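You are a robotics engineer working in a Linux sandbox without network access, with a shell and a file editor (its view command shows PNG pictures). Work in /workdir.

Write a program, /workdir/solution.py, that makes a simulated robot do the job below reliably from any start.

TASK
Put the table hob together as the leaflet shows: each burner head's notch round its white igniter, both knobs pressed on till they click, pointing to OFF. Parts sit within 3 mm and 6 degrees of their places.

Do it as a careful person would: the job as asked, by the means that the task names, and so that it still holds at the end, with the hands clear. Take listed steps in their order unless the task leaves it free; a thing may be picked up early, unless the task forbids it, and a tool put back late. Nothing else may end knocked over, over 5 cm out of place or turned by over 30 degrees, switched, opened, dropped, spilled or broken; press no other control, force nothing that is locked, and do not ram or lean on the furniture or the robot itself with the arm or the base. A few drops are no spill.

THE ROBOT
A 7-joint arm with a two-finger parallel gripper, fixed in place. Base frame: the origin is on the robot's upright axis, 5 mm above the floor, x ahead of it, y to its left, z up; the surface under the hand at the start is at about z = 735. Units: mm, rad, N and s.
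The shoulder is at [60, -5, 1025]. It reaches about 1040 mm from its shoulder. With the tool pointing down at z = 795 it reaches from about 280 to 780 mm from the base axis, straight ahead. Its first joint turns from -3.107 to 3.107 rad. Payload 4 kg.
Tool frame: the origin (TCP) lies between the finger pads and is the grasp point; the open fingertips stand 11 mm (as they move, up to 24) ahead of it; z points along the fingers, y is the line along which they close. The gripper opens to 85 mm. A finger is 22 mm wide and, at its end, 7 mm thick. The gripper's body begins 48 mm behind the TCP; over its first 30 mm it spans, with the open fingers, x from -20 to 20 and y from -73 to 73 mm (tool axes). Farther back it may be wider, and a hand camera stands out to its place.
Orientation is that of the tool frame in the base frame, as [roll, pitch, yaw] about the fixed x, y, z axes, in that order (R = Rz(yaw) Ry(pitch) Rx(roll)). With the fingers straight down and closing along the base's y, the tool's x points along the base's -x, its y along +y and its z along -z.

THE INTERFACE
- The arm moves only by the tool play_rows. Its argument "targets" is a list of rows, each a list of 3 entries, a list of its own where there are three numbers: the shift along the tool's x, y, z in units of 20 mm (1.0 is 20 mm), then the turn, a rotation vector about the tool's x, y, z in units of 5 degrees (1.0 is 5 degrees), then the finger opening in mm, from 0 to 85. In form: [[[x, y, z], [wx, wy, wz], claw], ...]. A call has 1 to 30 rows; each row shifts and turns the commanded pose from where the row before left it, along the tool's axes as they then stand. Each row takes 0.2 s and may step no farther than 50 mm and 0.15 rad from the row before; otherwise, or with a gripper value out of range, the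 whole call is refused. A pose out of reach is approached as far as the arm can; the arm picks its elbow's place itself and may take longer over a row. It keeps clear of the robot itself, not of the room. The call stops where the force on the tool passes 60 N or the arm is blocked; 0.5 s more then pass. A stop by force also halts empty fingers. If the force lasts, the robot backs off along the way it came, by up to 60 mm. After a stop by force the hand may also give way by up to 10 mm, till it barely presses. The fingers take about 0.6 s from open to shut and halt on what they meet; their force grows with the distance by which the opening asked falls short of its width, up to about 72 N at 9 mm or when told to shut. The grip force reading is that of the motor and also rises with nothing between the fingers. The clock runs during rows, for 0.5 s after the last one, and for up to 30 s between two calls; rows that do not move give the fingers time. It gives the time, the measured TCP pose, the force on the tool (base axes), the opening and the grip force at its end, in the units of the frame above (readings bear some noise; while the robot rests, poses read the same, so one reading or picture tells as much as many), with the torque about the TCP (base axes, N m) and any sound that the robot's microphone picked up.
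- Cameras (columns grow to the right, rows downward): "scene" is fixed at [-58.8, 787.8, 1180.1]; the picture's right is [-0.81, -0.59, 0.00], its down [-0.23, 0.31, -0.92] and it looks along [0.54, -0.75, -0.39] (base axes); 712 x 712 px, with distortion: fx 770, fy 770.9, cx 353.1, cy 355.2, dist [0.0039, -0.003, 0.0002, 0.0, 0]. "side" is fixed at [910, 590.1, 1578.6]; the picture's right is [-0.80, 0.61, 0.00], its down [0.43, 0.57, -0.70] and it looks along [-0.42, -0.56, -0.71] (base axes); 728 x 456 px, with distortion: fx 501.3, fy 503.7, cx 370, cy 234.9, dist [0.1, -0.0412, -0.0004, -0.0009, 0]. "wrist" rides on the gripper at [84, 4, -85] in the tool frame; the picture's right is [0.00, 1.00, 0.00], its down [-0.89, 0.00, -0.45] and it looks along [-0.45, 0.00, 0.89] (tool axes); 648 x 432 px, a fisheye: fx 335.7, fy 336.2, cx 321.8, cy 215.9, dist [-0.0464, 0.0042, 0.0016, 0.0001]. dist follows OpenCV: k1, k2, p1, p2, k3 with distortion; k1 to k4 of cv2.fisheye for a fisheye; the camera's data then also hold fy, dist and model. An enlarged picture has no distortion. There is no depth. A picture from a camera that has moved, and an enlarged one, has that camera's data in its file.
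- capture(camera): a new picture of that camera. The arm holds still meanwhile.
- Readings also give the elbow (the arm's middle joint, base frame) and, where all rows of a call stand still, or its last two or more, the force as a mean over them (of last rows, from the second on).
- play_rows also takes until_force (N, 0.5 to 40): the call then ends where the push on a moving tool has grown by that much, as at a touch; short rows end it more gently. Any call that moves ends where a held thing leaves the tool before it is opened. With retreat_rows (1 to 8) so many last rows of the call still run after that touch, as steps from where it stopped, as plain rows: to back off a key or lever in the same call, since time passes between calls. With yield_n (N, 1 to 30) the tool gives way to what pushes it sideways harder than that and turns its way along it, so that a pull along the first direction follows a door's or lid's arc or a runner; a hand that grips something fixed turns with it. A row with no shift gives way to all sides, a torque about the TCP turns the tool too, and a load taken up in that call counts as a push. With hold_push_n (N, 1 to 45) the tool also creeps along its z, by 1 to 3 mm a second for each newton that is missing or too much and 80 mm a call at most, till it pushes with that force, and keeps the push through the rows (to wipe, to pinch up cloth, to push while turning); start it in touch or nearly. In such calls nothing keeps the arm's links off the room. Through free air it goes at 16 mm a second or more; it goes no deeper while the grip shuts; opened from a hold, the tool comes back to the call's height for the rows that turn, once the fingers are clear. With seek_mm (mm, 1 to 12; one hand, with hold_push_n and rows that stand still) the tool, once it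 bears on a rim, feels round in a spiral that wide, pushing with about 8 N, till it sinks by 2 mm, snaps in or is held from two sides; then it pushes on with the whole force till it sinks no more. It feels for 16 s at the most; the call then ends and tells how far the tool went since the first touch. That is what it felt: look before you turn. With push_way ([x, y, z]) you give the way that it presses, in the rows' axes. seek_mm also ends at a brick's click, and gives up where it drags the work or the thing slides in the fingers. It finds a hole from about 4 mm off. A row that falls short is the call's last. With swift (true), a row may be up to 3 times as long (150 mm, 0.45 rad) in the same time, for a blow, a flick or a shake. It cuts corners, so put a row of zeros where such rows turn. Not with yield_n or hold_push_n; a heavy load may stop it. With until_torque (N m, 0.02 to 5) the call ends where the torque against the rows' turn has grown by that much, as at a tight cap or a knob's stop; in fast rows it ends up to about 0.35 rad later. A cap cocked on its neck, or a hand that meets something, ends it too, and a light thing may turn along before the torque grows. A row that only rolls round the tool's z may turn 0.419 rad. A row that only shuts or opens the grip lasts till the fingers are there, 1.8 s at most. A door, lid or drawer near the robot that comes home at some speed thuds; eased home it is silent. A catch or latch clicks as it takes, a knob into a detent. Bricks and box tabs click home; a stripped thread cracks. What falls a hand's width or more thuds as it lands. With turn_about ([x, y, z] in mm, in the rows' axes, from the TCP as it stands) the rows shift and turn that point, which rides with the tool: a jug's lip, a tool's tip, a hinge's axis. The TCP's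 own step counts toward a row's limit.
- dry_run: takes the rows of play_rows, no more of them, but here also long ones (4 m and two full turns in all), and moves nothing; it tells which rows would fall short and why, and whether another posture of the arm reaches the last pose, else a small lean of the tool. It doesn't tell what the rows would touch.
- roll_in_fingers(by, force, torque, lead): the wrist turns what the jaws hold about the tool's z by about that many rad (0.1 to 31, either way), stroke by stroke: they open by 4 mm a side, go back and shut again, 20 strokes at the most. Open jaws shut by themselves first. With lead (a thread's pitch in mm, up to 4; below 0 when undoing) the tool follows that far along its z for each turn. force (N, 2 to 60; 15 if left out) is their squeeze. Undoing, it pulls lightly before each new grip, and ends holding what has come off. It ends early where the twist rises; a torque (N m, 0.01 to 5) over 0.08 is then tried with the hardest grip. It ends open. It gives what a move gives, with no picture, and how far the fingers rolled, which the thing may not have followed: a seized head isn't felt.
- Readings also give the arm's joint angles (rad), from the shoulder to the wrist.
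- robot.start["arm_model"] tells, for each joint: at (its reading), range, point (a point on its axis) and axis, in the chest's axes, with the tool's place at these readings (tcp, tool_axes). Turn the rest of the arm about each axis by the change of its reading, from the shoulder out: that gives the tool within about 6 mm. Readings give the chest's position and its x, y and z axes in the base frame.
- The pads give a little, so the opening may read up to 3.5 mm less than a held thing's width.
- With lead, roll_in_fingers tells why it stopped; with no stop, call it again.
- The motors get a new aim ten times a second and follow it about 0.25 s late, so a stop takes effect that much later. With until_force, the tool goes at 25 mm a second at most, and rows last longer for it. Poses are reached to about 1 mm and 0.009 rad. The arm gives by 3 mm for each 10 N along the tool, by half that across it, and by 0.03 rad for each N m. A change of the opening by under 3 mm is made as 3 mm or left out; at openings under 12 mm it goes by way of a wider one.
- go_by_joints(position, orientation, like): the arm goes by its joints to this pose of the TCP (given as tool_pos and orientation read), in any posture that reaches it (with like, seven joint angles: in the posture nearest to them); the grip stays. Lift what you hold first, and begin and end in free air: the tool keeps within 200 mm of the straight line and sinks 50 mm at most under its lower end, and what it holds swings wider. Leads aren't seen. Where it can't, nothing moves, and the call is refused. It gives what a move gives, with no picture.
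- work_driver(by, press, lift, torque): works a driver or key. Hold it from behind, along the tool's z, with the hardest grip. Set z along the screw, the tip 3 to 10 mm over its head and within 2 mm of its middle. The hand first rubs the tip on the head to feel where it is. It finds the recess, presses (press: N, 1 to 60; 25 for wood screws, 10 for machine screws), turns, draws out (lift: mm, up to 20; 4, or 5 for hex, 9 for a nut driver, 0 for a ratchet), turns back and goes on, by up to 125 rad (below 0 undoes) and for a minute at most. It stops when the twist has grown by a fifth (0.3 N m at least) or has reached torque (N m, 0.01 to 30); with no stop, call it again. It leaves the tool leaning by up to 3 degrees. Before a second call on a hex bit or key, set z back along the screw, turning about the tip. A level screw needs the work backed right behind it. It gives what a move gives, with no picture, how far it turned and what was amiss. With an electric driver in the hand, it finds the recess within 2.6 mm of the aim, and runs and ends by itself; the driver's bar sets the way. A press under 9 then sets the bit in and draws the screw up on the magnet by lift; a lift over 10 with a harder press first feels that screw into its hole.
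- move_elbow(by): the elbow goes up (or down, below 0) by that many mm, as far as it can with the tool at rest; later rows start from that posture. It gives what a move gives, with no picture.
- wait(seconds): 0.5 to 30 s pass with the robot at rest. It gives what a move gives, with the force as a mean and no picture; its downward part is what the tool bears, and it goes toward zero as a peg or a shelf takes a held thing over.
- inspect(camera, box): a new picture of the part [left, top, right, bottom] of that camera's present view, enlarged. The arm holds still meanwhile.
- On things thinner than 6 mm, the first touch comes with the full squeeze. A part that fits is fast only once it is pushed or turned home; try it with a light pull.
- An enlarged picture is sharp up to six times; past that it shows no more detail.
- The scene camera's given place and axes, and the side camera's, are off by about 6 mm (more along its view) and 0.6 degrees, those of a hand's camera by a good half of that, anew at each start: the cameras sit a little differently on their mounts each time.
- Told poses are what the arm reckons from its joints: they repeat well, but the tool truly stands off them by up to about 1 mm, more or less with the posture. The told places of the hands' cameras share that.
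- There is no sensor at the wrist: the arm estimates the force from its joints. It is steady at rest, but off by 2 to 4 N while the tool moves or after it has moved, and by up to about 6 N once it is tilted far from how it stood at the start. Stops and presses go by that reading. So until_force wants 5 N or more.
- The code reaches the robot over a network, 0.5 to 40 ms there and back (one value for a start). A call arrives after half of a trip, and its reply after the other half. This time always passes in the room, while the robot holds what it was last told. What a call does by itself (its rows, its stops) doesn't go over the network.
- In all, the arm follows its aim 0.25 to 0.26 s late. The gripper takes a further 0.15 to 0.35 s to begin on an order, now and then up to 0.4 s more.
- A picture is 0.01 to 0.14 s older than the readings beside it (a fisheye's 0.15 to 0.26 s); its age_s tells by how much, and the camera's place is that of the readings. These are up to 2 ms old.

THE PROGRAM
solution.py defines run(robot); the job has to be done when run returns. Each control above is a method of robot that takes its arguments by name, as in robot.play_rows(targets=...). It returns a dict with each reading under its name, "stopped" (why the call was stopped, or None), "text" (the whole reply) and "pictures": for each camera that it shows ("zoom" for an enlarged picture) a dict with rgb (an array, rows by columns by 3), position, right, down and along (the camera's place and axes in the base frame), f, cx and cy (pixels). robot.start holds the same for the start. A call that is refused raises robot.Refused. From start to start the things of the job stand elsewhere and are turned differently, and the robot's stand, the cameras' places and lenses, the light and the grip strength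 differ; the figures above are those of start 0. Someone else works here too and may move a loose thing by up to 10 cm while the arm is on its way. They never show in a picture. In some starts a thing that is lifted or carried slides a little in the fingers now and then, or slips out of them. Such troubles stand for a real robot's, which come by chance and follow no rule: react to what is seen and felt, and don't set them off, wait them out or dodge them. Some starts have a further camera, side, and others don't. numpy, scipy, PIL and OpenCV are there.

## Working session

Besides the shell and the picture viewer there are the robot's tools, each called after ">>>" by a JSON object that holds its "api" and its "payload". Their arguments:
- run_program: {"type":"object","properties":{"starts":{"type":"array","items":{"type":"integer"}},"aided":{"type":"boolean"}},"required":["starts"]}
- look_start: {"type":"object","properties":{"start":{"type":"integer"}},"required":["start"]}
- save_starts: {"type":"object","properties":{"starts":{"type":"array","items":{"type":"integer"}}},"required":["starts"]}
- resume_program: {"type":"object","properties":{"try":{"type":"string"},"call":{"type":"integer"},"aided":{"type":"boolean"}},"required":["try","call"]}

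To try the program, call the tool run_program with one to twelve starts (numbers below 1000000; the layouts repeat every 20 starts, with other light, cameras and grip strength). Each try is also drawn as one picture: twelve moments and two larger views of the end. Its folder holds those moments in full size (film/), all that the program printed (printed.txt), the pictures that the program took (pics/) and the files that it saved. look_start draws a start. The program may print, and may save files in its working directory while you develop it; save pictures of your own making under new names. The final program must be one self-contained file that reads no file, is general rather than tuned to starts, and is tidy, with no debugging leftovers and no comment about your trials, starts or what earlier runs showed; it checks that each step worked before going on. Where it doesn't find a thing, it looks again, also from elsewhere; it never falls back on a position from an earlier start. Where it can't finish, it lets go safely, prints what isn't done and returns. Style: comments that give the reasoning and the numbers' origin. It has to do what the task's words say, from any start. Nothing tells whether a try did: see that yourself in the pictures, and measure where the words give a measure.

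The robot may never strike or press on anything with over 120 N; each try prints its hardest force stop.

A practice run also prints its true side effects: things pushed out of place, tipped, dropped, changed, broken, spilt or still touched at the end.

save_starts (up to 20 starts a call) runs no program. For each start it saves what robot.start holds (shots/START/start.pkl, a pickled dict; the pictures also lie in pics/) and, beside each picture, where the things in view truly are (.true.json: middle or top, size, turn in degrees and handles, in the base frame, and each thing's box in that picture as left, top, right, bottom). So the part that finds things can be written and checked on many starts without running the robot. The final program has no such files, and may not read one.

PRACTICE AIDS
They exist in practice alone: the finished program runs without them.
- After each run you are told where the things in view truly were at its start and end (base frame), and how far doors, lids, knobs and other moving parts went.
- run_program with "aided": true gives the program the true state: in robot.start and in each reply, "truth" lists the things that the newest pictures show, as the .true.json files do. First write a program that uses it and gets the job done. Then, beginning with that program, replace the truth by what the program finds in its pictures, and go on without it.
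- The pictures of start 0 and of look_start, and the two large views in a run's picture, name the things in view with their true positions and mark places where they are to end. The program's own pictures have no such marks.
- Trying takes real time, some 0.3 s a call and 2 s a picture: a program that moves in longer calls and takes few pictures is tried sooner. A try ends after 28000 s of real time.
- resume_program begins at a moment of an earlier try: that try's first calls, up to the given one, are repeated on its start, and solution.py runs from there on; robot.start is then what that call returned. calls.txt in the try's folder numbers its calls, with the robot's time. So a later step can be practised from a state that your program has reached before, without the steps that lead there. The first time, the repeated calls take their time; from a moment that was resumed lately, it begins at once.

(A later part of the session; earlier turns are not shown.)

```bash
cd /workdir/dev; wc -l *.py; cat p6_job.py
```

```text
    71 base.py
     7 build.py
    23 capt.py
    44 collect.py
    18 drop.py
     4 ed.py
    16 g1.py
    26 g2.py
    37 g3.py
    33 g4.py
    27 g5.py
    17 g6.py
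    17 g7.py
    25 g8.py
    69 geo.py
     6 head.py
    87 log.py
     5 ov.py
    79 p0_math.py
   210 p1_shape.py
   150 p2_kit.py
   182 p3_view.py
   150 p4_find.py
   167 p5_arm.py
   649 p6_job.py
    20 probe.py
    14 rep.py
    15 seat.py
    13 slips.py
    16 t1.py
    18 t10.py
    42 t11.py
    11 t12.py
    21 t13.py
     7 t14.py
    39 t15.py
    18 t16.py
    11 t17.py
    18 t18.py
    13 t19.py
    11 t2.py
    15 t3.py
    21 t4.py
    11 t5.py
    17 t6.py
    23 t7.py
     5 t8.py
     9 t9.py
    20 tri.py
  2527 total
from p5_arm import *
#<<<


# ---------------------------------------------------------------------------
# The table: what lies where
# ---------------------------------------------------------------------------

SURE = 0.5      # a part shows 0.55 to 0.9 of its edges, a chance likeness under 0.45
SEEN = 0.35     # enough where a part is expected to the millimetre


class Table:
    """The hob, the loose parts and the fitted ones, as they were last seen."""

    def __init__(self, hob):
        self.hob = hob
        self.loose = []
        self.fitted = {}    # by seat
        # No wall can stand within the hull of the robot and of the things that were seen.
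        self.open_ground = np.vstack([hob.points[:, :2], (0, 150), (0, -150)])

    @property
    def top(self):
        return self.hob.place[2] - HOB_HEIGHT * self.hob.scale

    def others(self, *but):
        return [thing for thing in (self.hob, *self.loose, *self.fitted.values()) if thing not in but]

    def add(self, thing):
        self.loose.append(thing)
        self.open_ground = np.vstack([self.open_ground, thing.points[::5, :2]])

    def missing(self, shape):
        return (sum(seat.shape is shape for seat in SEATS)
                - sum(thing.shape is shape for thing in self.others()))

    def seat_pose(self, seat):
        return self.hob.T @ pose(np.array(seat.place) * self.hob.scale)

    def mark_fitted(self, seat, views, within):
        """Whether the views show a part within that many mm of its seat; if so, it is noted."""
        self.fitted.pop(seat, None)
        others, period = self.others(), seat.shape.period
        ideal = Thing(seat.shape, self.seat_pose(seat), self.hob.scale)
        level = fit(ideal, views, loose(2, 1, 0, 0.05 * bool(period)), COARSE, others)
        # One view tells a lean poorly, so a lean counts only where it fits clearly better.
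        leaning = refine(level, views, others, COARSE)
        shown = agreement(level, views, others) > max(SEEN, agreement(leaning, views, others) - 0.15)
        error = inv(ideal.T) @ level.T
        if shown and norm(error[:3, 3]) < within and abs(yaw_of(error)) < np.radians(5):
            self.fitted[seat] = level
        return seat in self.fitted

    def follow_hob(self, guess, views, freedoms, held=()):
        """Fits the hob anew and moves the fitted parts with it; False if it isn't there."""
        def carried(T):
            return {seat: part.at(T @ inv(self.hob.T) @ part.T) for seat, part in self.fitted.items()}

        others = [*carried(guess).values(), *held]
        seen = fit(Thing(FITTINGS, guess, self.hob.scale), views, freedoms, COARSE, others)
        if agreement(seen, views, others) < SEEN:
            return False
        self.fitted, self.hob = carried(seen.T), self.hob.at(seen.T)
        return True

    def overlap(self, thing):
        """The largest share of a thing's edges that would lie in the table or in another thing."""
        points = thing.points + 3 * UP
        return max([np.mean(points[:, 2] < self.top - 5)]
                   + [np.mean(other.distance(points) == 0) for other in self.others()])

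    def is_free(self, thing):
        """Whether a part can lie there: not in anything, and not round another part."""
        return self.overlap(thing) < 0.03 and all(norm((other.middle - thing.middle)[:2]) > 20
                                                  for other in self.others(self.hob))

    def scan(self, areas):
        """Looks for the missing parts in (view, middle, half size) areas."""
        # In this order, each kind is known before another one could be mistaken for it.
        for shape in (SUPPORT, DISH, LARGE_CAP, SMALL_CAP, KNOB, LARGE_HEAD, SMALL_HEAD):
            if not self.missing(shape):
                continue
            others = self.others()
            found = [(agreement(thing, [view], others), thing, view) for view, middle, half in areas
                     for thing in candidates(view, shape, self.hob.scale, middle, half, others, 4)]
            for share, thing, view in sorted(found, key=lambda entry: -entry[0]):
                if share > 0.3 and self.missing(shape) and self.is_free(thing):
                    if share < SURE:
                        thing = examine(thing, [view], others)
                    if agreement(thing, [view], others) > SURE and self.is_free(thing):
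                        self.add(thing)

    def busy_spots(self, views, middle, radius):
        """Where a small part may have come to rest, the likeliest places first."""
        grids = np.array([plane_grid((*middle[:2], self.top + z), 220, 4.0) for z in range(5, 130, 6)])
        places = grids.reshape(-1, 3)
        gap = np.min([places[:, 2] - self.top] + [thing.distance(places) for thing in self.others()], axis=0)
        rests = (gap > 3) & (gap < radius + BOARD + 4)
        for thing in self.others(self.hob):
            rests &= norm(places - thing.middle, axis=1) > 20
        score = (busyness(views, np.vstack(grids), radius).ravel() * rests).reshape(grids.shape[:3])
        best = score.max(0)
        peaks = (score == cv2.dilate(best, np.ones((7, 7)))) & (score > 0)
        return grids[peaks][np.argsort(-score[peaks])]

    def stray(self, shape, views, middle):
        """The likeliest pose of a part that may lie on anything and any way up; or None."""
        others, scale = self.others(), self.hob.scale
        found = [refine(thing, views, others, (4, 3) + COARSE) for view in views[::2] for z in range(4, 110, 16)
                 for thing in candidates(view, shape, scale, (*middle[:2], self.top + z), 180, others, 3)]
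        part = self.likeliest(found, views)
        for spot in self.busy_spots(views, middle, shape.radius * scale)[:8 * shape.tumbles]:
            if part is None or agreement(part, views, others) < SURE:
                found += fits_any_way_up(shape, scale, spot, 12, views, others)
                part = self.likeliest(found, views)
        return part

    def likeliest(self, parts, views):
        """Of poses for one part, the best one that runs into nothing known; or None."""
        others = self.others()
        parts = [part for part in parts if self.overlap(part) < 0.15 and evidence(part, views, others) > 0
                 and all(norm(part.middle - other.middle) > 10 for other in others if other.shape is part.shape)]
        return max(parts, key=lambda part: evidence(part, views, others), default=None)

    def clearance(self, points, *but):
        return min(thing.distance(points).min() for thing in self.others(*but))

    def trespass(self, points):
        """A cost for reaching toward a wall, or toward the leaflet behind the hob."""
        sides = ConvexHull(self.open_ground).equations
        outside = (points[:, :2] @ sides[:, :2].T + sides[:, 2]).max()
        # The leaflet is about as long as the hob, may stand off to a side, and leans back.
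        x, y, z = self.hob.to_own(points).T
        behind = np.minimum(330 - np.abs(x), y - 120 - 0.5 * (z + HOB_HEIGHT)).max()
        return max(outside, 0) / 15 + max(behind, 0) / 15


# ---------------------------------------------------------------------------
# The job
# ---------------------------------------------------------------------------

GAP = 7.0       # room between each open pad and a part

# hold: the tool's pose in the part's frame; turn: the part's turn on its seat.
Plan = namedtuple("Plan", "hold width turn")
# taken_at: the tool's pose at the grip; height: the TCP's, for the part to clear everything.
Load = namedtuple("Load", "taken_at height")


def measure_hob(arm, spot):
    """Looks for the hob round a spot on its top's level, and calibrates the wrist camera on it."""
    arm.swing(arm.viewpoint(spot, 400, arm.bearing(spot), 0.2))
    view = arm.look()
    hob = find_hob(view, spot[2])
    if hob is None or agreement(hob, [view]) < SEEN:
        raise Trouble("no hob shows there")
    middle = hob.to_base(HOB_MIDDLE)
    views = []
    # Near and far, left and right: that tells the camera's seat and the hob's size apart.
    for distance, yaw, pitch in ((400, 0, 0.2), (200, 0, 0.25), (260, 1.7, -0.3),
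                                 (220, 0, -0.2), (260, -1.7, -0.3)):
        arm.go(arm.viewpoint(middle, distance, arm.bearing(middle) + yaw, pitch))
        views.append(arm.look(middle, 0.55 * distance))
        views += [arm.look(hob.to_base((x, 0, 10)), 65) for x in (-BURNER_X, BURNER_X)]
    hob = calibrate(hob, views)
    if min(agreement(hob, views[first:first + 3]) for first in range(0, len(views), 3)) < SEEN:
        raise Trouble("the views of the hob disagree")
    arm.mount_error = inv(camera_pose(views[0].picture)) @ views[0].camera
    return hob


def locate_hob(arm):
    """Tries where the first pictures show something blue, then ahead and to both sides."""
    height = 735 + HOB_HEIGHT   # the table is told to lie at about z = 735
    patches = [blue_patch(picture, camera_pose(picture), height)
               for picture in arm.robot.start["pictures"].values()]
    spots = [patch[0] for patch in patches if patch]
    spots += [apply(spin(bearing), (480, 0, height)) for bearing in (0, 0.6, -0.6)]
    for spot in spots:
        if arm.strain(arm.viewpoint(spot, 400, arm.bearing(spot), 0.2)) < 10:
            with suppress(Trouble):
                return measure_hob(arm, spot)
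    raise Trouble("the hob was not found")


class Job:
    def __init__(self, arm):
        self.arm = arm
        self.table = Table(locate_hob(arm))
        self.scale = self.table.hob.scale
        self.load = None    # while the fingers are shut on a part
        self.vacated = []   # the poses from which parts were taken
        self.missed = []    # tool poses at which a grip failed
        self.last_seen = self.table.hob.place     # where the present part was last seen or held

    # --- moving about ---

    def travel(self, goal):
        """Goes up, over everything and down, turning only over the table's open middle."""
        arm, table = self.arm, self.table
        # Fitted pan supports stand 115 mm high, and the fingertips up to 24 mm under the TCP.
        height = self.load.height if self.load else table.top + 175
        way = [raised(T, max(height - T[2, 3], 0)) for T in (arm.T, goal)]
        if apart(*way) > 150 or norm(turn_of(inv(arm.T) @ goal)) > 0.6:
            # A load keeps to its goal's lane, so that a knob doesn't pass over the burners.
            lane = np.clip(table.hob.to_own(goal[:3, 3])[1], SPINDLE_Y if self.load else -40, 40)
            for T in way[:]:
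                x, y, _ = table.hob.to_base((np.clip(table.hob.to_own(T[:3, 3])[0], -300, 300), lane, 0))
                # Upright, since a leaning hand that turns takes the wrist through straight.
                way.insert(-1, hand_down(yaw_of(T), 0, (x, y, T[2, 3])))
        for T in way:
            arm.go(T, 25 if self.load else 40)
        if goal[2, 3] < height:     # down among the things, by feel
            arm.go(goal, 10, until_force=15)

    def lookout(self):
        """A pose high over the hob."""
        middle = self.table.hob.to_base(HOB_MIDDLE)
        return self.arm.viewpoint(middle, 400, self.arm.bearing(middle), 0.2)

    def withdraw(self):
        with suppress(Trouble):     # anywhere on the way up is clear too
            self.travel(self.lookout())

    def straighten(self):
        """Undoes an elbow that has wandered to a side, or a wrist that has bent over."""
        arm = self.arm
        if not self.load and (abs(arm.angles[2]) > 1.0 or arm.angles[5] < 0.25):
            self.withdraw()
            if arm.off(self.lookout()) < 80:
                with suppress(Trouble):     # if it is refused, the work goes on in this posture
                    arm.swing(self.lookout())

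    def look_from_above(self, target, distance, radius, lean=(0, 0)):
        """An enlarged picture from an easy pose, its line of sight leaning as asked."""
        arm, table = self.arm, self.table
        poses = [arm.viewpoint(target, distance, arm.bearing(target) + yaw, pitch)
                 for yaw in np.arange(-1.8, 1.9, 0.6) for pitch in np.arange(-0.3, 0.9, 0.1)]
        poses.sort(key=lambda T: arm.strain(T) + table.trespass(arm.bulk(T, 85))
                   + 25 * norm((T[:3, :3] @ SIGHT)[:2] - lean) ** 2)
        for T in poses:
            if arm.strain(T) < np.inf and table.clearance(arm.bulk(T, 85)) > 20:
                self.straighten()
                self.travel(T)
                return arm.look(target, radius)
        raise Trouble("the camera can't be brought over the place")

    def look_all_round(self, target, distance, radius):
        """Pictures along the hob's four diagonals, so that its sides hide nothing from all."""
        views = []
        for quarter in range(4):
            lean = 0.45 * (self.table.hob.T @ spin((quarter + 0.5) * np.pi / 2))[:2, 0]
            with suppress(Trouble):
                views.append(self.look_from_above(target, distance, radius, lean))
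        if len(views) < 2:
            raise Trouble("the place can't be seen from two sides")
        return views

    # --- finding the parts ---

    def area(self, place, distance, half):
        middle = np.append(place[:2], self.table.top + BOARD / 2)
        return self.look_from_above(middle, distance, half), middle, half

    def survey(self):
        """Looks beside the hob, and if parts are still missing, again from other places."""
        table = self.table
        for spots in (((360, -110), (360, 60)), ((250, -170), (470, -30), (250, 150))):
            if any(table.missing(seat.shape) for seat in SEATS):
                table.scan([self.area(apply(table.hob.T, (side * x, y, 0)), 400, 230)
                            for side in (1, -1) for x, y in spots])

    def hunt(self, shape):
        """A part that went astray, sought where the hand left it and then all round the hob."""
        table, others = self.table, self.table.others()
        corners = [table.hob.to_base((x, y, 0)) for x in (-220, 220) for y in (-130, 110)]
        for place in [self.last_seen] + sorted(corners, key=lambda corner: norm(corner - self.last_seen)):
            middle = np.append(place[:2], table.top + 40)
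< truncated lines 331-397 >
...ions += [(cost + arm.strain(seat_pose @ spin(turn) @ hold), Plan(hold, width, turn))
                                for turn in np.arange(0, 6.2, part.shape.period or np.pi / 4)]
        best, lowest = None, np.inf
        for cost, plan in sorted(options, key=lambda option: option[0]):
            if cost >= lowest:
                break
            for T in (part.T, seat_pose @ spin(plan.turn)):
                if cost < lowest:
                    cost += self.crowding(T @ plan.hold, plan.width, part)
            if cost < lowest:
                best, lowest = plan, cost
        if lowest > 100:
            raise Trouble("the hand can't get at the part")
        return best

    def pick(self, seat):
        """Grips a part for the seat, and returns the plan."""
        arm, table = self.arm, self.table
        part, top_view = self.locate(seat)
        plan = self.plan(part, seat)
        arm.set_fingers(plan.width + 2 * GAP)
        over = part.shape.height * self.scale + 15 + fingertip(plan.width) - plan.hold[2, 3]
        self.travel(backed_off(part.T @ plan.hold, over))
        # A last, slanting look: it gives height and lean, and shows if the part was moved.
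        views, others = [top_view, arm.look(part.middle, part.radius + 15)], table.others(part)
        noted, part = part, examine(part, views, others)
        if min(agreement(part, [view], others) for view in views) < SEEN:
            raise Trouble("the part is no longer where it was")
        table.loose.remove(noted)
        arm.go(backed_off(part.T @ plan.hold, over - 8), 10, 0.6, until_force=15)
        self.grip(part, part.T @ plan.hold, plan.width)
        self.vacated.append(part.T)
        return plan

    def grip(self, part, T, width, slack=3):
        """Slides the open fingers on to a pose, and shuts them on a part that is this wide."""
        arm = self.arm
        self.missed.append(T)
        with suppress(Trouble):     # the tips may well touch down at the very end
            arm.go(T, 3, 0.6, until_force=10)
        if arm.off(T) > slack:
            raise Trouble("the fingers did not get down to the part")
        highest = max(thing.points[:, 2].max() for thing in self.table.others())
        # It will be carried as it lies now, with the hand upright, and level.
        hangs = max(((part.points - T[:3, 3]) @ down).max() for down in (-UP, T[:3, 2], -part.T[:3, 2]))
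        self.load = Load(arm.T, highest + 20 + hangs)
        arm.set_fingers(width - 9)      # 9 mm short gives the full squeeze
        arm.rest()
        if not -3.6 < arm.width - width < 2:
            raise Trouble(f"the grip is {arm.width:.1f} mm wide, not {width:.1f}")
        self.missed.pop()

    # --- standing up what has fallen over ---

    def effort(self, T, width, part):
        """The cost of bringing the hand straight down to a pose."""
        strain = self.arm.strain(T) + self.arm.strain(raised(T, 110))
        return strain + self.crowding(T, width, part) if strain < np.inf else strain

    def plan_turning(self, part):
        """Where the tool takes a fallen part and puts it down more upright, and the grip's width.

        In between, the hand swings about the closing line as far as the table lets it.
        """
        options = []
        for take, width in takes_of(part):
            # Best with the closing line level, and the part in the middle of the pads.
            aside = apply(inv(take), part.middle)[0]
            cost = self.effort(take, width, part) + 5 * abs(take[2, 1]) + abs(aside) / 6
            for put in [hand_down(0, pitch) for pitch in PITCHES if cost < 100]:
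                turned = part.at(put @ inv(take) @ part.T)
                put[:3, 3] = -np.append(turned.middle[:2], turned.points[:, 2].min())
                if self.arm.bulk(put, width)[:, 2].min() > -2:      # the part may fall the last 2 mm
                    options.append((cost + 25 * max(tilt_of(turned.T), 0.3), take, put, width))
        # Where a part lay level, the ground is flat.
        spots = sorted(self.vacated, key=lambda T: 300 * tilt_of(T) - self.table.clearance(T[None, :3, 3]))
        best, lowest = None, 100
        for cost, take, put, width in sorted(options, key=lambda option: option[0]):
            if cost + 1 > lowest:
                break
            for spot, twelfth in product(spots[:2], range(12)):
                T = spin(twelfth * np.pi / 6, spot[:3, 3]) @ put
                total = cost + self.effort(T, width, part)
                if total < lowest:
                    best, lowest = (take, T, width), total
        if best is None:
            raise Trouble("the hand can't get at the fallen part")
        return best

    def turn_up(self, part):
        take, put, width = self.plan_turning(part)
        self.arm.set_fingers(width + 2 * GAP)
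        self.travel(backed_off(take, 45))
        self.grip(part, take, width, BOARD)     # a finger may come down on a board
        self.travel(raised(put, 25))
        self.lower(raised(put, -5))     # it may have swung in the fingers, so go by feel
        self.release()

    def recover(self, shape):
        """Finds a stray part and stands it up; one that lies on its top needs two turns."""
        for _ in range(5):
            part = self.hunt(shape)
            self.last_seen = part.place
            if tilt_of(part.T) < 0.5 or not shape.tumbles:
                return self.table.add(part)
            with self.attempt("standing a part up"):
                self.turn_up(part)
        raise Trouble("the fallen part could not be stood up")

    # --- placing ---

    def in_hand(self, shape, plan):
        """Measures how the part sits in the fingers, and corrects the plan for it."""
        arm, others = self.arm, self.table.others()
        if not arm.holds_something():
            raise Trouble("the part slipped out")
        part = Thing(shape, arm.T @ inv(plan.hold), self.scale)
        views = [arm.look(part.middle, part.radius + 18)]
        # Between flat pads it can slide along them and swing about the closing line;
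        # once it hangs by little, it also sags.
        x, y, z = plan.hold[:3, :3].T
        tips = apply(plan.hold, UP * (fingertip(plan.width) - 5))
        freedoms = np.array([(*shift, 0, 0, 0, 0) for shift in (2 * x, 0.5 * y, 2 * z)]
                            + [(*np.cross(tips, turn), *turn, 0) for turn in (0.015 * x, 0.05 * y, 0.015 * z)])
        slid = best_of([fit(part.changed(slide * freedoms[2] + sag * freedoms[3]), views, 2 * freedoms,
                            (3,) + COARSE, others) for slide in (0, 1.5, 3) for sag in (-5, 0, 5)], views, others)
        slid = fit(turned_to_fit(slid, views, others), views, freedoms, FINE, others)   # or it rolls
        part = fit(part, views, freedoms, FINE, others)
        if agreement(slid, views, others) > agreement(part, views, others) + 0.04:
            part = slid
        if agreement(part, views, others) < SEEN:
            raise Trouble("the part does not show in the hand as it was taken")
        return plan._replace(hold=inv(part.T) @ arm.T)

    def sight_hob(self, seat, held=()):
        """Fits the hob in the arm's present posture, whose errors then drop out."""
        arm, hob = self.arm, self.table.hob
        views = [arm.look(hob.to_base(HOB_MIDDLE), 170),
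                 arm.look(hob.to_base(seat.place), seat.shape.radius + 20)]
        return views if self.table.follow_hob(hob.T, views, loose(3), held) else None

    def find_hob_again(self):
        """Looks for the hob from above: where it was, and failing that, all round."""
        table = self.table
        views = [self.look_from_above(table.hob.to_base(HOB_MIDDLE), 330, 190)]
        if not table.follow_hob(table.hob.T, views, loose(3)):
            guess = find_hob(self.arm.look(), table.hob.place[2])
            views = [self.look_from_above(guess.to_base(HOB_MIDDLE), 330, 190)] if guess else []
            if not (views and table.follow_hob(guess.T, views, loose(3, 0, 0, 0.01))):
                raise Trouble("the hob was lost from sight")

    def carry(self, plan, seat):
        """Brings the part over its seat; returns the plan and the part's pose once seated."""
        arm, table = self.arm, self.table
        arm.go(raised(arm.T, 25), 6)
        plan = self.in_hand(seat.shape, plan)
        for _ in range(3):
            # From 45 mm up, the camera sees past the part to the stud or spindle under it.
            over = raised(table.seat_pose(seat) @ spin(plan.turn), seat.entry * self.scale + 45)
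            self.travel(over @ plan.hold)
            plan = self.in_hand(seat.shape, plan)
            part = Thing(seat.shape, arm.T @ inv(plan.hold), self.scale)
            views = self.sight_hob(seat, [part])
            if views:
                # The close view alone gives the last tenths of a millimetre. A guide has some
                # play itself, so the aim lies between its middle and the true place.
                others = table.others(table.hob) + [part]
                fittings = Thing(FITTINGS, table.hob.T, self.scale)
                aims = [fit(fittings, views[1:], loose(0.7), FINE, others).to_base(seat.place)]
                if seat.guide:
                    others.remove(table.fitted[seat.guide])
                    aims.append(fit(table.fitted[seat.guide], views[1:], loose(0.7), FINE, others).place)
                goal = table.seat_pose(seat) @ spin(plan.turn)
                goal[:2, 3] = np.mean(aims, axis=0)[:2]
                return plan, goal
            self.find_hob_again()
        raise Trouble("the seat was not found")

    def lower(self, goal):
        """Lowers the part till it bears; returns how far the tool stays over the goal."""
        # 2 mm a row: the arm's lag then adds under 10 N. The last millimetre presses with 3 N.
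        self.arm.move(raised(goal, -1), 2, until_force=9)
        self.arm.rest()
        return self.arm.T[2, 3] - goal[2, 3]

    def press(self, force, **options):
        """Pushes straight down, and eases off again so that the hand won't lurch as it opens."""
        arm = self.arm
        down = (-UP @ arm.T[:3, :3]).tolist()
        arm.play([arm.T] * 15, hold_push_n=force, push_way=down, **options)
        arm.play([arm.T] * 8, hold_push_n=3, push_way=down)

    def push_home(self, shape, seated):
        """Whether the part went onto its seat, the tool ending at the given pose."""
        arm = self.arm
        slack = 6 if shape is KNOB else 1.8     # a knob's spring bears from 3 mm over its seat
        if self.lower(seated) > slack and arm.holds_something():
            self.press(10, seek_mm=3)           # it bears on a rim: feel for the way in
        entered = arm.holds_something() and arm.T[2, 3] - seated[2, 3] < slack
        if entered and shape is KNOB:
            self.press(44)                      # push fits take up to 36 N; the reading errs by 4
            return "snap" in arm.heard or "click" in arm.heard
        return entered

    def release(self):
        """Opens the fingers, no wider than needed, and lifts the hand clear."""
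        arm = self.arm
        self.load, self.last_seen = None, arm.T[:3, 3]
        arm.set_fingers(arm.width + 2 * GAP)
        arm.move(raised(arm.T, 60), 10)

    def set_down(self, plan, seat, goal):
        """Seats the held part and lets it go."""
        arm, entry = self.arm, seat.entry * self.scale
        arm.heard = ""
        for _ in range(3):
            arm.go(raised(goal, entry + 9) @ plan.hold, 8, until_force=15)
            plan = self.in_hand(seat.shape, plan)
            arm.go(raised(goal, entry + 3) @ plan.hold, 5, 0.4)
            if self.push_home(seat.shape, goal @ plan.hold):
                return self.release()
        raise Trouble("the part would not go home")

    def check(self, seat, within=2.7):
        """Whether a part sits as asked: seen from here, or in doubt from two more sides.

        The task allows 3 mm and 6 degrees; a little of that is left for errors of sight.
        """
        table, radius = self.table, seat.shape.radius + 20
        middle = apply(table.seat_pose(seat), UP * seat.shape.height / 2)
        if table.mark_fitted(seat, [self.arm.look(middle, radius)], within):
            return True
        self.find_hob_again()
        T = table.seat_pose(seat)
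        views = [self.look_from_above(T[:3, 3], 240, radius + 10, side * T[:2, 0]) for side in (0.35, -0.35)]
        return table.mark_fitted(seat, views, within)

    # --- the whole job ---

    def put_back(self):
        """Sets a held part down, if it can where it was taken from."""
        arm, load = self.arm, self.load
        if arm.holds_something() and arm.off(load.taken_at) > 8:
            with suppress(Trouble):
                self.travel(raised(load.taken_at, 25))
            if arm.holds_something():
                self.lower(raised(arm.T, load.taken_at[2, 3] - arm.T[2, 3]))
        self.release()

    @contextmanager
    def attempt(self, what):
        """Starts from a good posture, and after trouble says so and empties the hand."""
        try:
            self.straighten()
            yield
        except Trouble as trouble:
            print(f"{what}: {trouble}")
            if self.load:
                self.put_back()

    def fit_part(self, seat):
        vain_searches = 0
        for _ in range(10):
            with self.attempt(seat.name):
                plan, goal = self.carry(self.pick(seat), seat)
                self.set_down(plan, seat, goal)
                if self.check(seat):
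                    return
                raise Trouble("the part does not sit right")
            with self.attempt("the hob"):
                self.find_hob_again()
            if self.table.missing(seat.shape):
                with self.attempt(seat.name):
                    self.recover(seat.shape)
            vain_searches += self.table.missing(seat.shape) > 0
            if vain_searches == 3:
                break
        raise Trouble(f"the {seat.name} could not be fitted")

    def run(self):
        self.survey()
        for seat in SEATS:
            self.fit_part(seat)
        # What lies on top could still have been brushed off; the rest is held by its seat.
        # This look is from farther away, and errs by up to 1.5 mm more.
        self.find_hob_again()
        for seat in SEATS:
            if seat.shape in (SUPPORT, KNOB) and not self.check(seat, 4.0):
                self.last_seen = self.table.seat_pose(seat)[:3, 3]
                self.recover(seat.shape)
                self.fit_part(seat)


def run(robot):
    job = None
    try:
        job = Job(Arm(robot))
        job.run()
        print("The hob is put together.")
    except Trouble as trouble:
        left = [seat.name for seat in SEATS if job is None or seat not in job.table.fitted]
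        print(f"Stopped, as {trouble}. Not fitted: {', '.join(left) or 'nothing'}.")
    if job:
        job.withdraw()
```

```bash
cd /workdir/dev; cat head.py build.py log.py drop.py rep.py; ls /workdir /workdir/tries | head -80
```

```text
"""Puts the table hob together in the leaflet's order.

The wrist camera finds the hob and is calibrated on it. Every part is then found by fitting
its edges, picked up, measured again in the hand against its seat, lowered by feel and
looked at once more; a part that was moved, slipped or sits badly is fetched again.
"""
import sys
out=open('/workdir/dev/head.py').read() if len(sys.argv)>1 and 'p6_job.py' in sys.argv else ''
for f in ['p0_math.py','p1_shape.py','p2_kit.py','p3_view.py','p4_find.py','p5_arm.py']+sys.argv[1:]:
    s=open('/workdir/dev/'+f).read()
    out+=s.split('#<<<\n')[-1]
open('/workdir/solution.py','w').write(out)
compile(out,'s','exec')
#<<<


# ===== development logging (not part of the final program) =====
import time, traceback, pickle
np.set_printoptions(suppress=True, precision=1, linewidth=220)
_run = run; _F = None; _S = dict(truth=[], n=0, ims=[], views=[])
def L(*a): print(*a, file=_F, flush=True)
_NAMES = {DISH: 'drip dish', SUPPORT: 'pan support', KNOB: 'hob knob', LARGE_HEAD: 'large burner head', SMALL_HEAD: 'small burner head', LARGE_CAP: 'large burner cap', SMALL_CAP: 'small burner cap', HOB: 'table hob', FITTINGS: 'table hob'}
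def _d(A, B): return np.r_[(inv(B) @ A)[:3, 3], np.degrees(turn_of(inv(B) @ A))]
def _vs(th):
    ts = [t for t in _S['truth'] if t['name'] == _NAMES[th.shape]]
    o = f'{_NAMES[th.shape]} {th.middle} y{np.degrees(yaw_of(th.T)):.0f} t{np.degrees(tilt_of(th.T)):.1f}'
    if ts:
        t = min(ts, key=lambda t: norm(th.middle - t['centre'])); o += f" | err {th.middle - t['centre']} y{t['yaw']} t{t['tilt']}"
    return o
def _draw(v, th, others, txt):
    im = cv2.resize(v.picture['rgb'][:, :, ::-1], (480, 480), interpolation=cv2.INTER_AREA); k = 480 / np.array(v.tone.shape[1::-1])
    m = Match(v, th, others, 0.35)
    if len(m.own):
        for p, q in zip(m.pixels, m.pull(np.zeros(len(m.own)))[1]):
            cv2.circle(im, tuple(int(a) for a in np.round(((p + .5) * k - .5) * 8)), 7, (0, 255, 0) if q > .4 else (0, 0, 255), -1, cv2.LINE_AA, 3)
    n = len(_S['ims']); _S['ims'].append(1); cv2.putText(im, f'{n} {txt}', (3, 15), 0, .5, (255, 0, 255), 1); cv2.imwrite(f'ov{n:03d}.jpg', im); return n
_agreement = agreement
def agreement(thing, views, others=(), blur=0.35):
    import sys
    a = _agreement(thing, views, others, blur); f = sys._getframe(1)
    while f.f_code.co_name[0] == '<' and f.f_code.co_name != '<lambda>': f = f.f_back
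    who = f.f_code.co_name
    if who not in ('<lambda>', 'scan', 'stray'):
        quiet = who in ('locate', 'refresh') and a > .5 and views[0].picture['f'] < 800 or who == 'measure_hob' and a > .5 or who == 'in_hand' and 'slid' in __import__('linecache').getline(f.f_code.co_filename, f.f_lineno)
        if not quiet: L(f'  see[{who}] ov{_draw(views[-1], thing, others, f"{who} {a:.2f}")} v{views[-1].n} a={a:.2f}', _vs(thing))
    return a
def _wrap(cls, name, post=None, pre=None):
    f = getattr(cls, name)
    def g(self, *a, **k):
        if pre: pre(self, *a, **k)
        r = f(self, *a, **k)
        if post: post(self, r, *a, **k)
        return r
    setattr(cls, name, g)
def _look(self, v, *a, **k):
    v.n = len(_S['views']); p = dict(v.picture, rgb=cv2.imencode('.jpg', v.picture['rgb'], [1, 97])[1], tool=self.T.copy(), width=self.width, cal=self.mount_error, truth=_S['truth']); _S['views'].append(p)
_wrap(Arm, 'look', _look)
_wrap(Arm, 'go', lambda s, r, goal, step=40, within=3, **k: (s.off(goal) > within) and L('    off', _d(s.T, goal), s.angles if s.off(goal) > 5 else ''))
_wrap(Table, 'add', lambda s, r, th: L('  add', _vs(th)))
_wrap(Job, 'pick', pre=lambda s, seat: L(f'== {seat.name} call {_S["n"]} t={time.time() - _S["t0"]:.0f}'))
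def _plan(s, r, part, seat):
    A = part.T @ r.hold; B = s.table.seat_pose(seat) @ spin(r.turn) @ r.hold
    L(f'  plan w{r.width:.0f} pitch {np.degrees(np.pi - tilt_of(r.hold)):.0f} roll {s.arm.posture(A)[6]:.1f} {s.arm.posture(B)[6]:.1f} strain {s.arm.strain(A):.1f} {s.arm.strain(B):.1f} crowd {s.crowding(A, r.width, part):.1f} {s.crowding(B, r.width, part):.1f}')
_wrap(Job, 'plan', _plan)
_wrap(Job, 'in_hand', lambda s, r, shape, plan: L('  slid(part frame)', _d(plan.hold @ inv(r.hold), np.eye(4))))
_wrap(Table, 'mark_fitted', lambda s, r, seat, views, w: L('  seated', r, seat.name, _d(s.fitted[seat].T, s.seat_pose(seat)) if r else ''))
_wrap(Job, 'hunt', pre=lambda s, shape: L(f'  HUNT v{len(_S["views"])} call {_S["n"]} t={time.time() - _S["t0"]:.0f}', s.last_seen), post=lambda s, r, shape: L('  FOUND', _vs(r), 'hobxyz', s.table.hob.to_own(r.middle)))
_wrap(Table, 'stray', lambda s, r, shape, *a: L('  STRAY', _vs(r) if r else None, 'TRUE', [(t['centre'], t['tilt']) for t in _S['truth'] if t['name'] == _NAMES[shape]]))
def _pt(s, r, part):
    A, B, w = r
    L(f'  TURN w{w:.0f} t={time.time() - _S["t0"]:.0f} pitch {np.degrees(np.arcsin(A[2, 0])):.0f} {np.degrees(np.arcsin(B[2, 0])):.0f} tilt {np.degrees(tilt_of(B @ inv(A) @ part.T)):.0f} strain {s.arm.strain(A):.1f} {s.arm.strain(B):.1f} crowd {s.crowding(A, w, part):.1f} {s.crowding(B, w, part):.1f}', s.arm.posture(A), s.arm.posture(B))
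_wrap(Job, 'plan_turning', _pt)
_wrap(Job, 'carry', lambda s, r, plan, seat: L('  goal shift', (r[1] - s.table.seat_pose(seat))[:2, 3]))
_wrap(Table, 'follow_hob', lambda s, r, guess, *a: L('  hob moved', r, _d(s.hob.T, guess)))
_wrap(Job, 'lower', lambda s, r, goal: L('  lowered', _d(s.arm.T, goal)))
def run(robot):
    global _F
    _F = open('log.txt', 'w'); _S['t0'] = time.time()
    def mk(nm, f):
        def g(**k):
            r = f(**k); _S['n'] += 1
            if nm in ('inspect', 'capture'): _S['truth'] = r.get('truth', [])
            else:
                extra = {a: b for a, b in r.items() if a not in robot.start and a not in ('truth', 'mean force') and 'joints allow' not in a}
                tw = abs(r['joint angles'][2]) > 1
                if tw != _S.get('tw', False) or nm == 'go_by_joints': L(f'    #{_S["n"]} {nm} twist', r['joint angles'], r['tool_pos'])
                _S['tw'] = tw
                opts = {a: b for a, b in k.items() if a != 'targets'}
                w = abs(r['width'] - _S.get('w', 85)) > .6; _S['w'] = r['width']
                if r['stopped'] or extra or w or (nm == 'play_rows' and opts) or norm(r['ft_force']) > 7:
                    L(f'    #{_S["n"]} {nm} {opts} z={r["tool_pos"][2]} F={r["ft_force"]} w={r["width"]} g={r["finger_force"]}', r['stopped'] or '', extra or '')
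                if r['stopped'] or 'seek_mm' in opts: L('      TEXT', [l for l in r['text'].split('\n') if l.split(':')[0] not in r][:4].__repr__()[:500])
            return r
        return g
    for nm in ('inspect', 'capture', 'play_rows', 'wait', 'go_by_joints', 'move_elbow'): setattr(robot, nm, mk(nm, getattr(robot, nm)))
    import builtins
    globals()['print'] = lambda *a, **k: (builtins.print(*a, **k), k or builtins.print('!!', *a, file=_F))
    try: _run(robot)
    except Exception: print(traceback.format_exc())
    pickle.dump(_S['views'], open('v.pkl', 'wb')); L('end', time.time() - _S['t0'])
#<<<


# ===== harness: drop parts, then let the job recover =====
_carry = Job.carry; _done = set()
def _dropcarry(self, plan, seat):
    arm, table = self.arm, self.table; i = SEATS.index(seat)
    rng = np.random.default_rng(int(abs(table.hob.place[0]) * 10) + i)
    if i in _done or rng.random() < .2: return _carry(self, plan, seat)
    _done.add(i)
    arm.go(raised(arm.T, 25), 6)
    side = np.sign(seat.place[0]); r = seat.shape.radius
    x = side * (179 + rng.uniform(-0.2, 0.9) * r) if rng.random() < .45 else seat.place[0] + side * rng.uniform(3, 70)
    goal = table.hob.T @ spin(plan.turn, np.array([x, seat.place[1] + rng.uniform(-5, 5), 0]) * self.scale) @ plan.hold
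    goal[2, 3] = self.load.height
    self.travel(goal); arm.rest(); self.release()
    raise Trouble(f"HARNESS {x:.0f}")
Job.carry = _dropcarry
import sys,glob,re,numpy as np
for d in sorted(glob.glob('/workdir/runs/'+sys.argv[1]+'_start*'),key=lambda s:int(s.split('start')[1])):
    try: Ls=open(d+'/log.txt').read().split('\n')
    except: continue
    num=lambda l:np.array(re.findall(r'-?\d+\.?\d*',l[l.rindex('['):]),float)
    low=[-num(l)[2] for l in Ls if 'lowered' in l]; se=[np.linalg.norm(num(l)[:3]) for l in Ls if 'seated True' in l]
    am={}
    for l in Ls:
        m=re.match(r'  see\[(\w+)\] ov(\d+) \S+ a=(\S+)',l)
        if m and float(m[3])>.2: am.setdefault(m[1],[]).append((float(m[3]),int(m[2])))
    cr=[max(map(float,l.split('crowd')[1].split())) for l in Ls if 'crowd' in l and 'plan' in l]
    print('##',d.split('/')[-1],[l for l in Ls if l[:3]=='end'][:1].__repr__()[:10],'n',len(se),'seat max %.1f'%max(se+[0]),'low',[float(x) for x in low if abs(x)>1.4],'crowd',max(cr+[0]),'tw',sum('play_rows twist' in l for l in Ls),' '.join(f'{k[:4]} {min(v)[0]}@{min(v)[1]}' for k,v in am.items()))
    for i,l in enumerate(Ls):
        if l[:2]=='!!' and 'put together' not in l or 'HUNT' in l or 'FOUND' in l or 'TURN' in l or 'STRAY None' in l or 'seated False' in l or 'moved False' in l or 'Error' in l: print('   ',i,l[:125])
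/workdir:
dev
pics
runs
shots
solution.py
start0ls: cannot access '/workdir/tries': No such file or directory
```

```bash
cd /workdir/dev; sed -n 275,350p p6_job.py; cat p5_arm.py
```

```text
        """A part that went astray, sought where the hand left it and then all round the hob."""
        table, others = self.table, self.table.others()
        corners = [table.hob.to_base((x, y, 0)) for x in (-220, 220) for y in (-130, 110)]
        for place in [self.last_seen] + sorted(corners, key=lambda corner: norm(corner - self.last_seen)):
            middle = np.append(place[:2], table.top + 40)
            with suppress(Trouble):
                part = table.stray(shape, self.look_all_round(middle, 330, 180), middle)
                if part:
                    # Only from close by can a part's underside be told from its top.
                    views = self.look_all_round(part.middle, 280, part.radius + 25)
                    fits = fits_any_way_up(shape, self.scale, part.middle, 8, views, others)
                    part = table.likeliest([settle(part, views, others)] + fits, views)
                    if part and agreement(part, views, others, 0.7) > SURE:
                        return part
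        raise Trouble("the stray part was not found")

    def locate(self, seat):
        """The nearest loose part for a seat, freshly fitted, and the view that shows it."""
        table = self.table
        for _ in range(4):
            if not any(thing.shape is seat.shape for thing in table.loose):
                self.survey()
            parts = [thing for thing in table.loose if thing.shape is seat.shape]
            if not parts:
                break
            part = min(parts, key=lambda thing: norm(thing.place - table.seat_pose(seat)[:3, 3]))
            self.last_seen = part.place
            # It, or a neighbour, may have been moved by up to 100 mm.
            area = self.area(part.place, 280, 115 + part.radius)
            for thing in [thing for thing in table.loose if area[0].shows(thing)]:
                others = table.others(thing)
                if agreement(refine(thing, area[:1], others, COARSE), area[:1], others) < SEEN:
                    table.loose.remove(thing)
            table.scan([area])
            if part in table.loose:
                table.loose.remove(part)
                view = self.arm.look(part.middle, part.radius + 22)
                part = examine(part, [view], table.others())
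                if agreement(part, [view], table.others()) > SURE:
                    table.add(part)
                    return part, view
        raise Trouble("the part was not found")

    # --- picking ---

    def crowding(self, T, width, part):
        """A cost for how near the open hand comes to anything but the part, on its way to T."""
        table = self.table
        way = [backed_off(T, by) for by in np.linspace(0, 45, 1 + int(15 * abs(T[2, 1])))]
        points = np.vstack([self.arm.bulk(step, min(width + 2 * GAP, 85)) for step in way])
        room = table.clearance(points, part)
        sunk = max(table.top + 0.5 - points[:, 2].min(), 0)
        # Where a grip has failed, something unseen may be in the way.
        misses = sum(apart(T, other) < 20 for other in self.missed)
        return (max(12 - room, 0) / 3) ** 2 + 100 * (room < 1.5) + 5 * (sunk + misses) + table.trespass(points)

    def plan(self, part, seat):
        """The hold that is easiest and roomiest both where the part lies and at its seat."""
        arm, seat_pose = self.arm, self.table.seat_pose(seat)
        options = []
        for grip in grips_of(part.shape):
            width = grip.width * self.scale
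            # Leaning about the closing line adds reach. A corner of the 22 mm pads then dips,
            # so the hand rises by that, and takes a round side nearer to that corner.
            for pitch in np.arange(-3, 7) * 0.1:
                aside = np.clip(20 * pitch, -6, 6) * (grip.width > 30)
                tips = grip.tips * self.scale + UP * (11 - abs(aside)) * abs(np.sin(pitch))
                hold = hand_down(grip.yaw, pitch, tips) @ pose((aside, 0, -fingertip(width)))
                cost = (grip.cost + (pitch / 0.2) ** 2 + arm.strain(part.T @ hold)
                        + arm.strain(raised(part.T @ hold, 110)))
                if cost < np.inf:
                    options += [(cost + arm.strain(seat_pose @ spin(turn) @ hold), Plan(hold, width, turn))
                                for turn in np.arange(0, 6.2, part.shape.period or np.pi / 4)]
        best, lowest = None, np.inf
        for cost, plan in sorted(options, key=lambda option: option[0]):
            if cost >= lowest:
from p4_find import *
#<<<


# ---------------------------------------------------------------------------
# The arm
# ---------------------------------------------------------------------------

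class Arm:
    """Moves the tool to poses in the base frame and takes wrist pictures."""

    def __init__(self, robot):
        self.robot = robot
        self.opening = 85.0
        self.heard = ""
        self.note(robot.start)
        model = robot.start["arm_model"]
        points = np.array(model["point"])
        self.shoulder = np.append(points[0, :2], points[1, 2]) + robot.start["chest position"]
        self.links = norm(np.diff([points[1], points[3], points[5], model["tcp"]], axis=0), axis=1)
        self.lens = robot.start["pictures"]["wrist"]
        self.told_mount = inv(self.T) @ camera_pose(self.lens)
        self.mount_error = np.eye(4)    # from the camera's told pose to its true one
        self.wrist = Shape(12.0)        # what stands out behind the gripper, as the scene shows it
        self.wrist.box((-22, -22, -45), (22, 22, 2), at=self.told_mount)
        self.wrist.box((-46, -46, -260), (95, 46, -150))
        self.wrist.box((-50, -50, -360), (50, 50, -260))

    def call(self, control, **arguments):
        try:
            return getattr(self.robot, control)(**arguments)
        except self.robot.Refused as refusal:
            raise Trouble(f"the robot refused {control} ({refusal})") from refusal

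    def note(self, reply):
        self.reply = reply
        self.T = pose(reply["tool_pos"], Rotation.from_euler("xyz", reply["orientation"]).as_rotvec())
        self.angles = np.array(reply["joint angles"])
        self.width = reply["width"]
        self.heard += str(reply.get("heard", ""))
        self.at_rest = False

    @property
    def mount(self):
        return self.told_mount @ self.mount_error

    def bearing(self, place):
        return np.arctan2(place[1] - self.shoulder[1], place[0] - self.shoulder[0])

    def posture(self, T):
        """Joint angles for a tool pose with the elbow straight up (small offsets ignored)."""
        upper, fore, hand = self.links
        wrist = T[:3, 3] - hand * T[:3, 2]
        span = norm(wrist - self.shoulder)
        bend = np.arccos(np.clip((span ** 2 - upper ** 2 - fore ** 2) / (2 * upper * fore), -1, 1))
        lean = (np.arccos((wrist - self.shoulder)[2] / span)
                - np.arctan2(fore * np.sin(bend), upper + fore * np.cos(bend)))
        R = inv(spin(self.bearing(wrist)) @ pose(turn=(0, lean + bend, 0))) @ T @ spin(np.pi)
        return np.array([self.bearing(wrist), lean, 0.0, bend, -np.arctan2(R[1, 2], R[0, 2]),
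                         tilt_of(R), -np.arctan2(R[2, 1], -R[2, 0])])

    def strain(self, T):
        """0 for an easy pose, growing toward the joints' ends, and infinite beyond them."""
        _, _, _, bend, twist, wrist, roll = np.abs(self.posture(T))
        if not (0.25 < bend < 2.45 and 0.25 < wrist < 1.97 and twist < 1.6):
            return np.inf
        near = [(0.7 - bend) / 0.3, (bend - 2.2) / 0.2, (0.6 - wrist) / 0.25, (wrist - 1.7) / 0.2,
                (twist - 0.7) / 0.6, (roll - 2.0) / 0.6]
        return float(np.sum(np.maximum(near, 0) ** 2) + 0.05 * roll ** 2)

    def path(self, start, goal, step=40.0):
        """Poses along a straight way, turning the way round that the last joint allows."""
        def heading(T, roll):
            q = self.posture(T)
            return q[0] + roll + wrap(yaw_of(T) - q[0] - roll)

        yaw = heading(goal, self.posture(goal)[6]) - heading(start, self.angles[6])
        if abs(wrap(yaw)) < 0.2 and norm(goal[:3, 3] - start[:3, 3]) < 200:
            yaw = wrap(yaw)     # a small correction is left to the elbow, even at the joint's end
        rest = turn_of(inv(start) @ spin(-yaw) @ goal)
        shift = goal[:3, 3] - start[:3, 3]
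        # A row may turn by 0.15 rad at most.
        count = int(max(norm(shift) / step, (abs(yaw) + norm(rest)) / 0.14)) + 1
        poses = []
        for t in np.arange(1, count + 1) / count:
            poses.append(spin(yaw * t) @ start @ pose(turn=rest * t))
            poses[-1][:3, 3] = start[:3, 3] + shift * t
        return poses

    def play(self, poses, **options):
        """Runs through poses from the measured one; False if a call was stopped."""
        rows = []
        for before, after in zip([self.T] + poses, poses):
            change = inv(before) @ after
            rows.append([(change[:3, 3] / 20).tolist(), (np.degrees(turn_of(change)) / 5).tolist(),
                         float(self.opening)])
        for first in range(0, len(rows), 30):
            self.note(self.call("play_rows", targets=rows[first:first + 30], **options))
            if self.reply["stopped"]:
                return False
        return True

    def move(self, goal, step=40.0, **options):
        return self.play(self.path(self.T, goal, step), **options)

    def rest(self):
        # The arm settles for about a second, and a picture may be 0.26 s old.
        if not self.at_rest:
            self.note(self.call("wait", seconds=0.9))
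            self.at_rest = True

    def go(self, goal, step=40.0, within=3.0, **options):
        """A move through free air, corrected till the tool is within that many mm."""
        for _ in range(4):
            if self.off(goal) < within:
                return
            if not self.move(goal, step, **options):
                raise Trouble(f"the arm was stopped ({self.reply['stopped']})")
            if within < 1:
                self.rest()
        if self.off(goal) > 4 * within:
            raise Trouble("the arm fell short of a pose")

    def off(self, goal):
        return apart(self.T, goal)

    def swing(self, goal):
        """Goes by the joints, which also brings the elbow up; only for high, free air."""
        self.note(self.call(
            "go_by_joints", position=goal[:3, 3].tolist(), like=np.clip(self.posture(goal), -3, 3).tolist(),
            orientation=Rotation.from_matrix(goal[:3, :3]).as_euler("xyz").tolist()))

    def set_fingers(self, opening):
        self.opening = float(np.clip(opening, 0, 85))
        self.play([self.T] * 3)

    def holds_something(self):
        self.rest()     # which also lets emptied fingers close
        return self.width > self.opening + 0.8

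    def hand(self):
        return Thing(hand_shape(np.clip(self.width, 0, 85)), self.T)

    def bulk(self, T, width):
        """Points all over the hand, the camera and the wrist for a tool pose."""
        return apply(T, np.vstack([hand_shape(width).edges[::2, :3], self.wrist.edges[:, :3]]))

    def look(self, middle=None, radius=None):
        """The whole wrist picture, or an enlarged one of a ball round a point."""
        self.rest()
        if middle is None:
            picture = self.call("capture", camera="wrist")["pictures"]["wrist"]
        else:
            seen = apply(inv(self.T @ self.mount), middle)
            half = self.lens["f"] * np.arctan(radius / norm(seen))
            size = np.array(self.lens["rgb"].shape[1::-1])
            centre = np.clip(through_lens(self.lens, seen), 20, size - 20)
            box = np.clip([centre - half, centre + half], 0, size - 1).astype(int)
            picture = self.call("inspect", camera="wrist", box=box.ravel().tolist())["pictures"]["zoom"]
        return View(picture, camera_pose(picture) @ self.mount_error, self.hand())

    def viewpoint(self, target, distance, yaw, pitch):
        """A tool pose that has the target mid-way between the picture's top and the fingers."""
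        return hand_down(yaw, pitch, target) @ pose(-self.mount[:3, 3] - distance * SIGHT)


SIGHT = np.array([-0.26, 0.0, 0.966])   # that line of sight, in the tool frame
```

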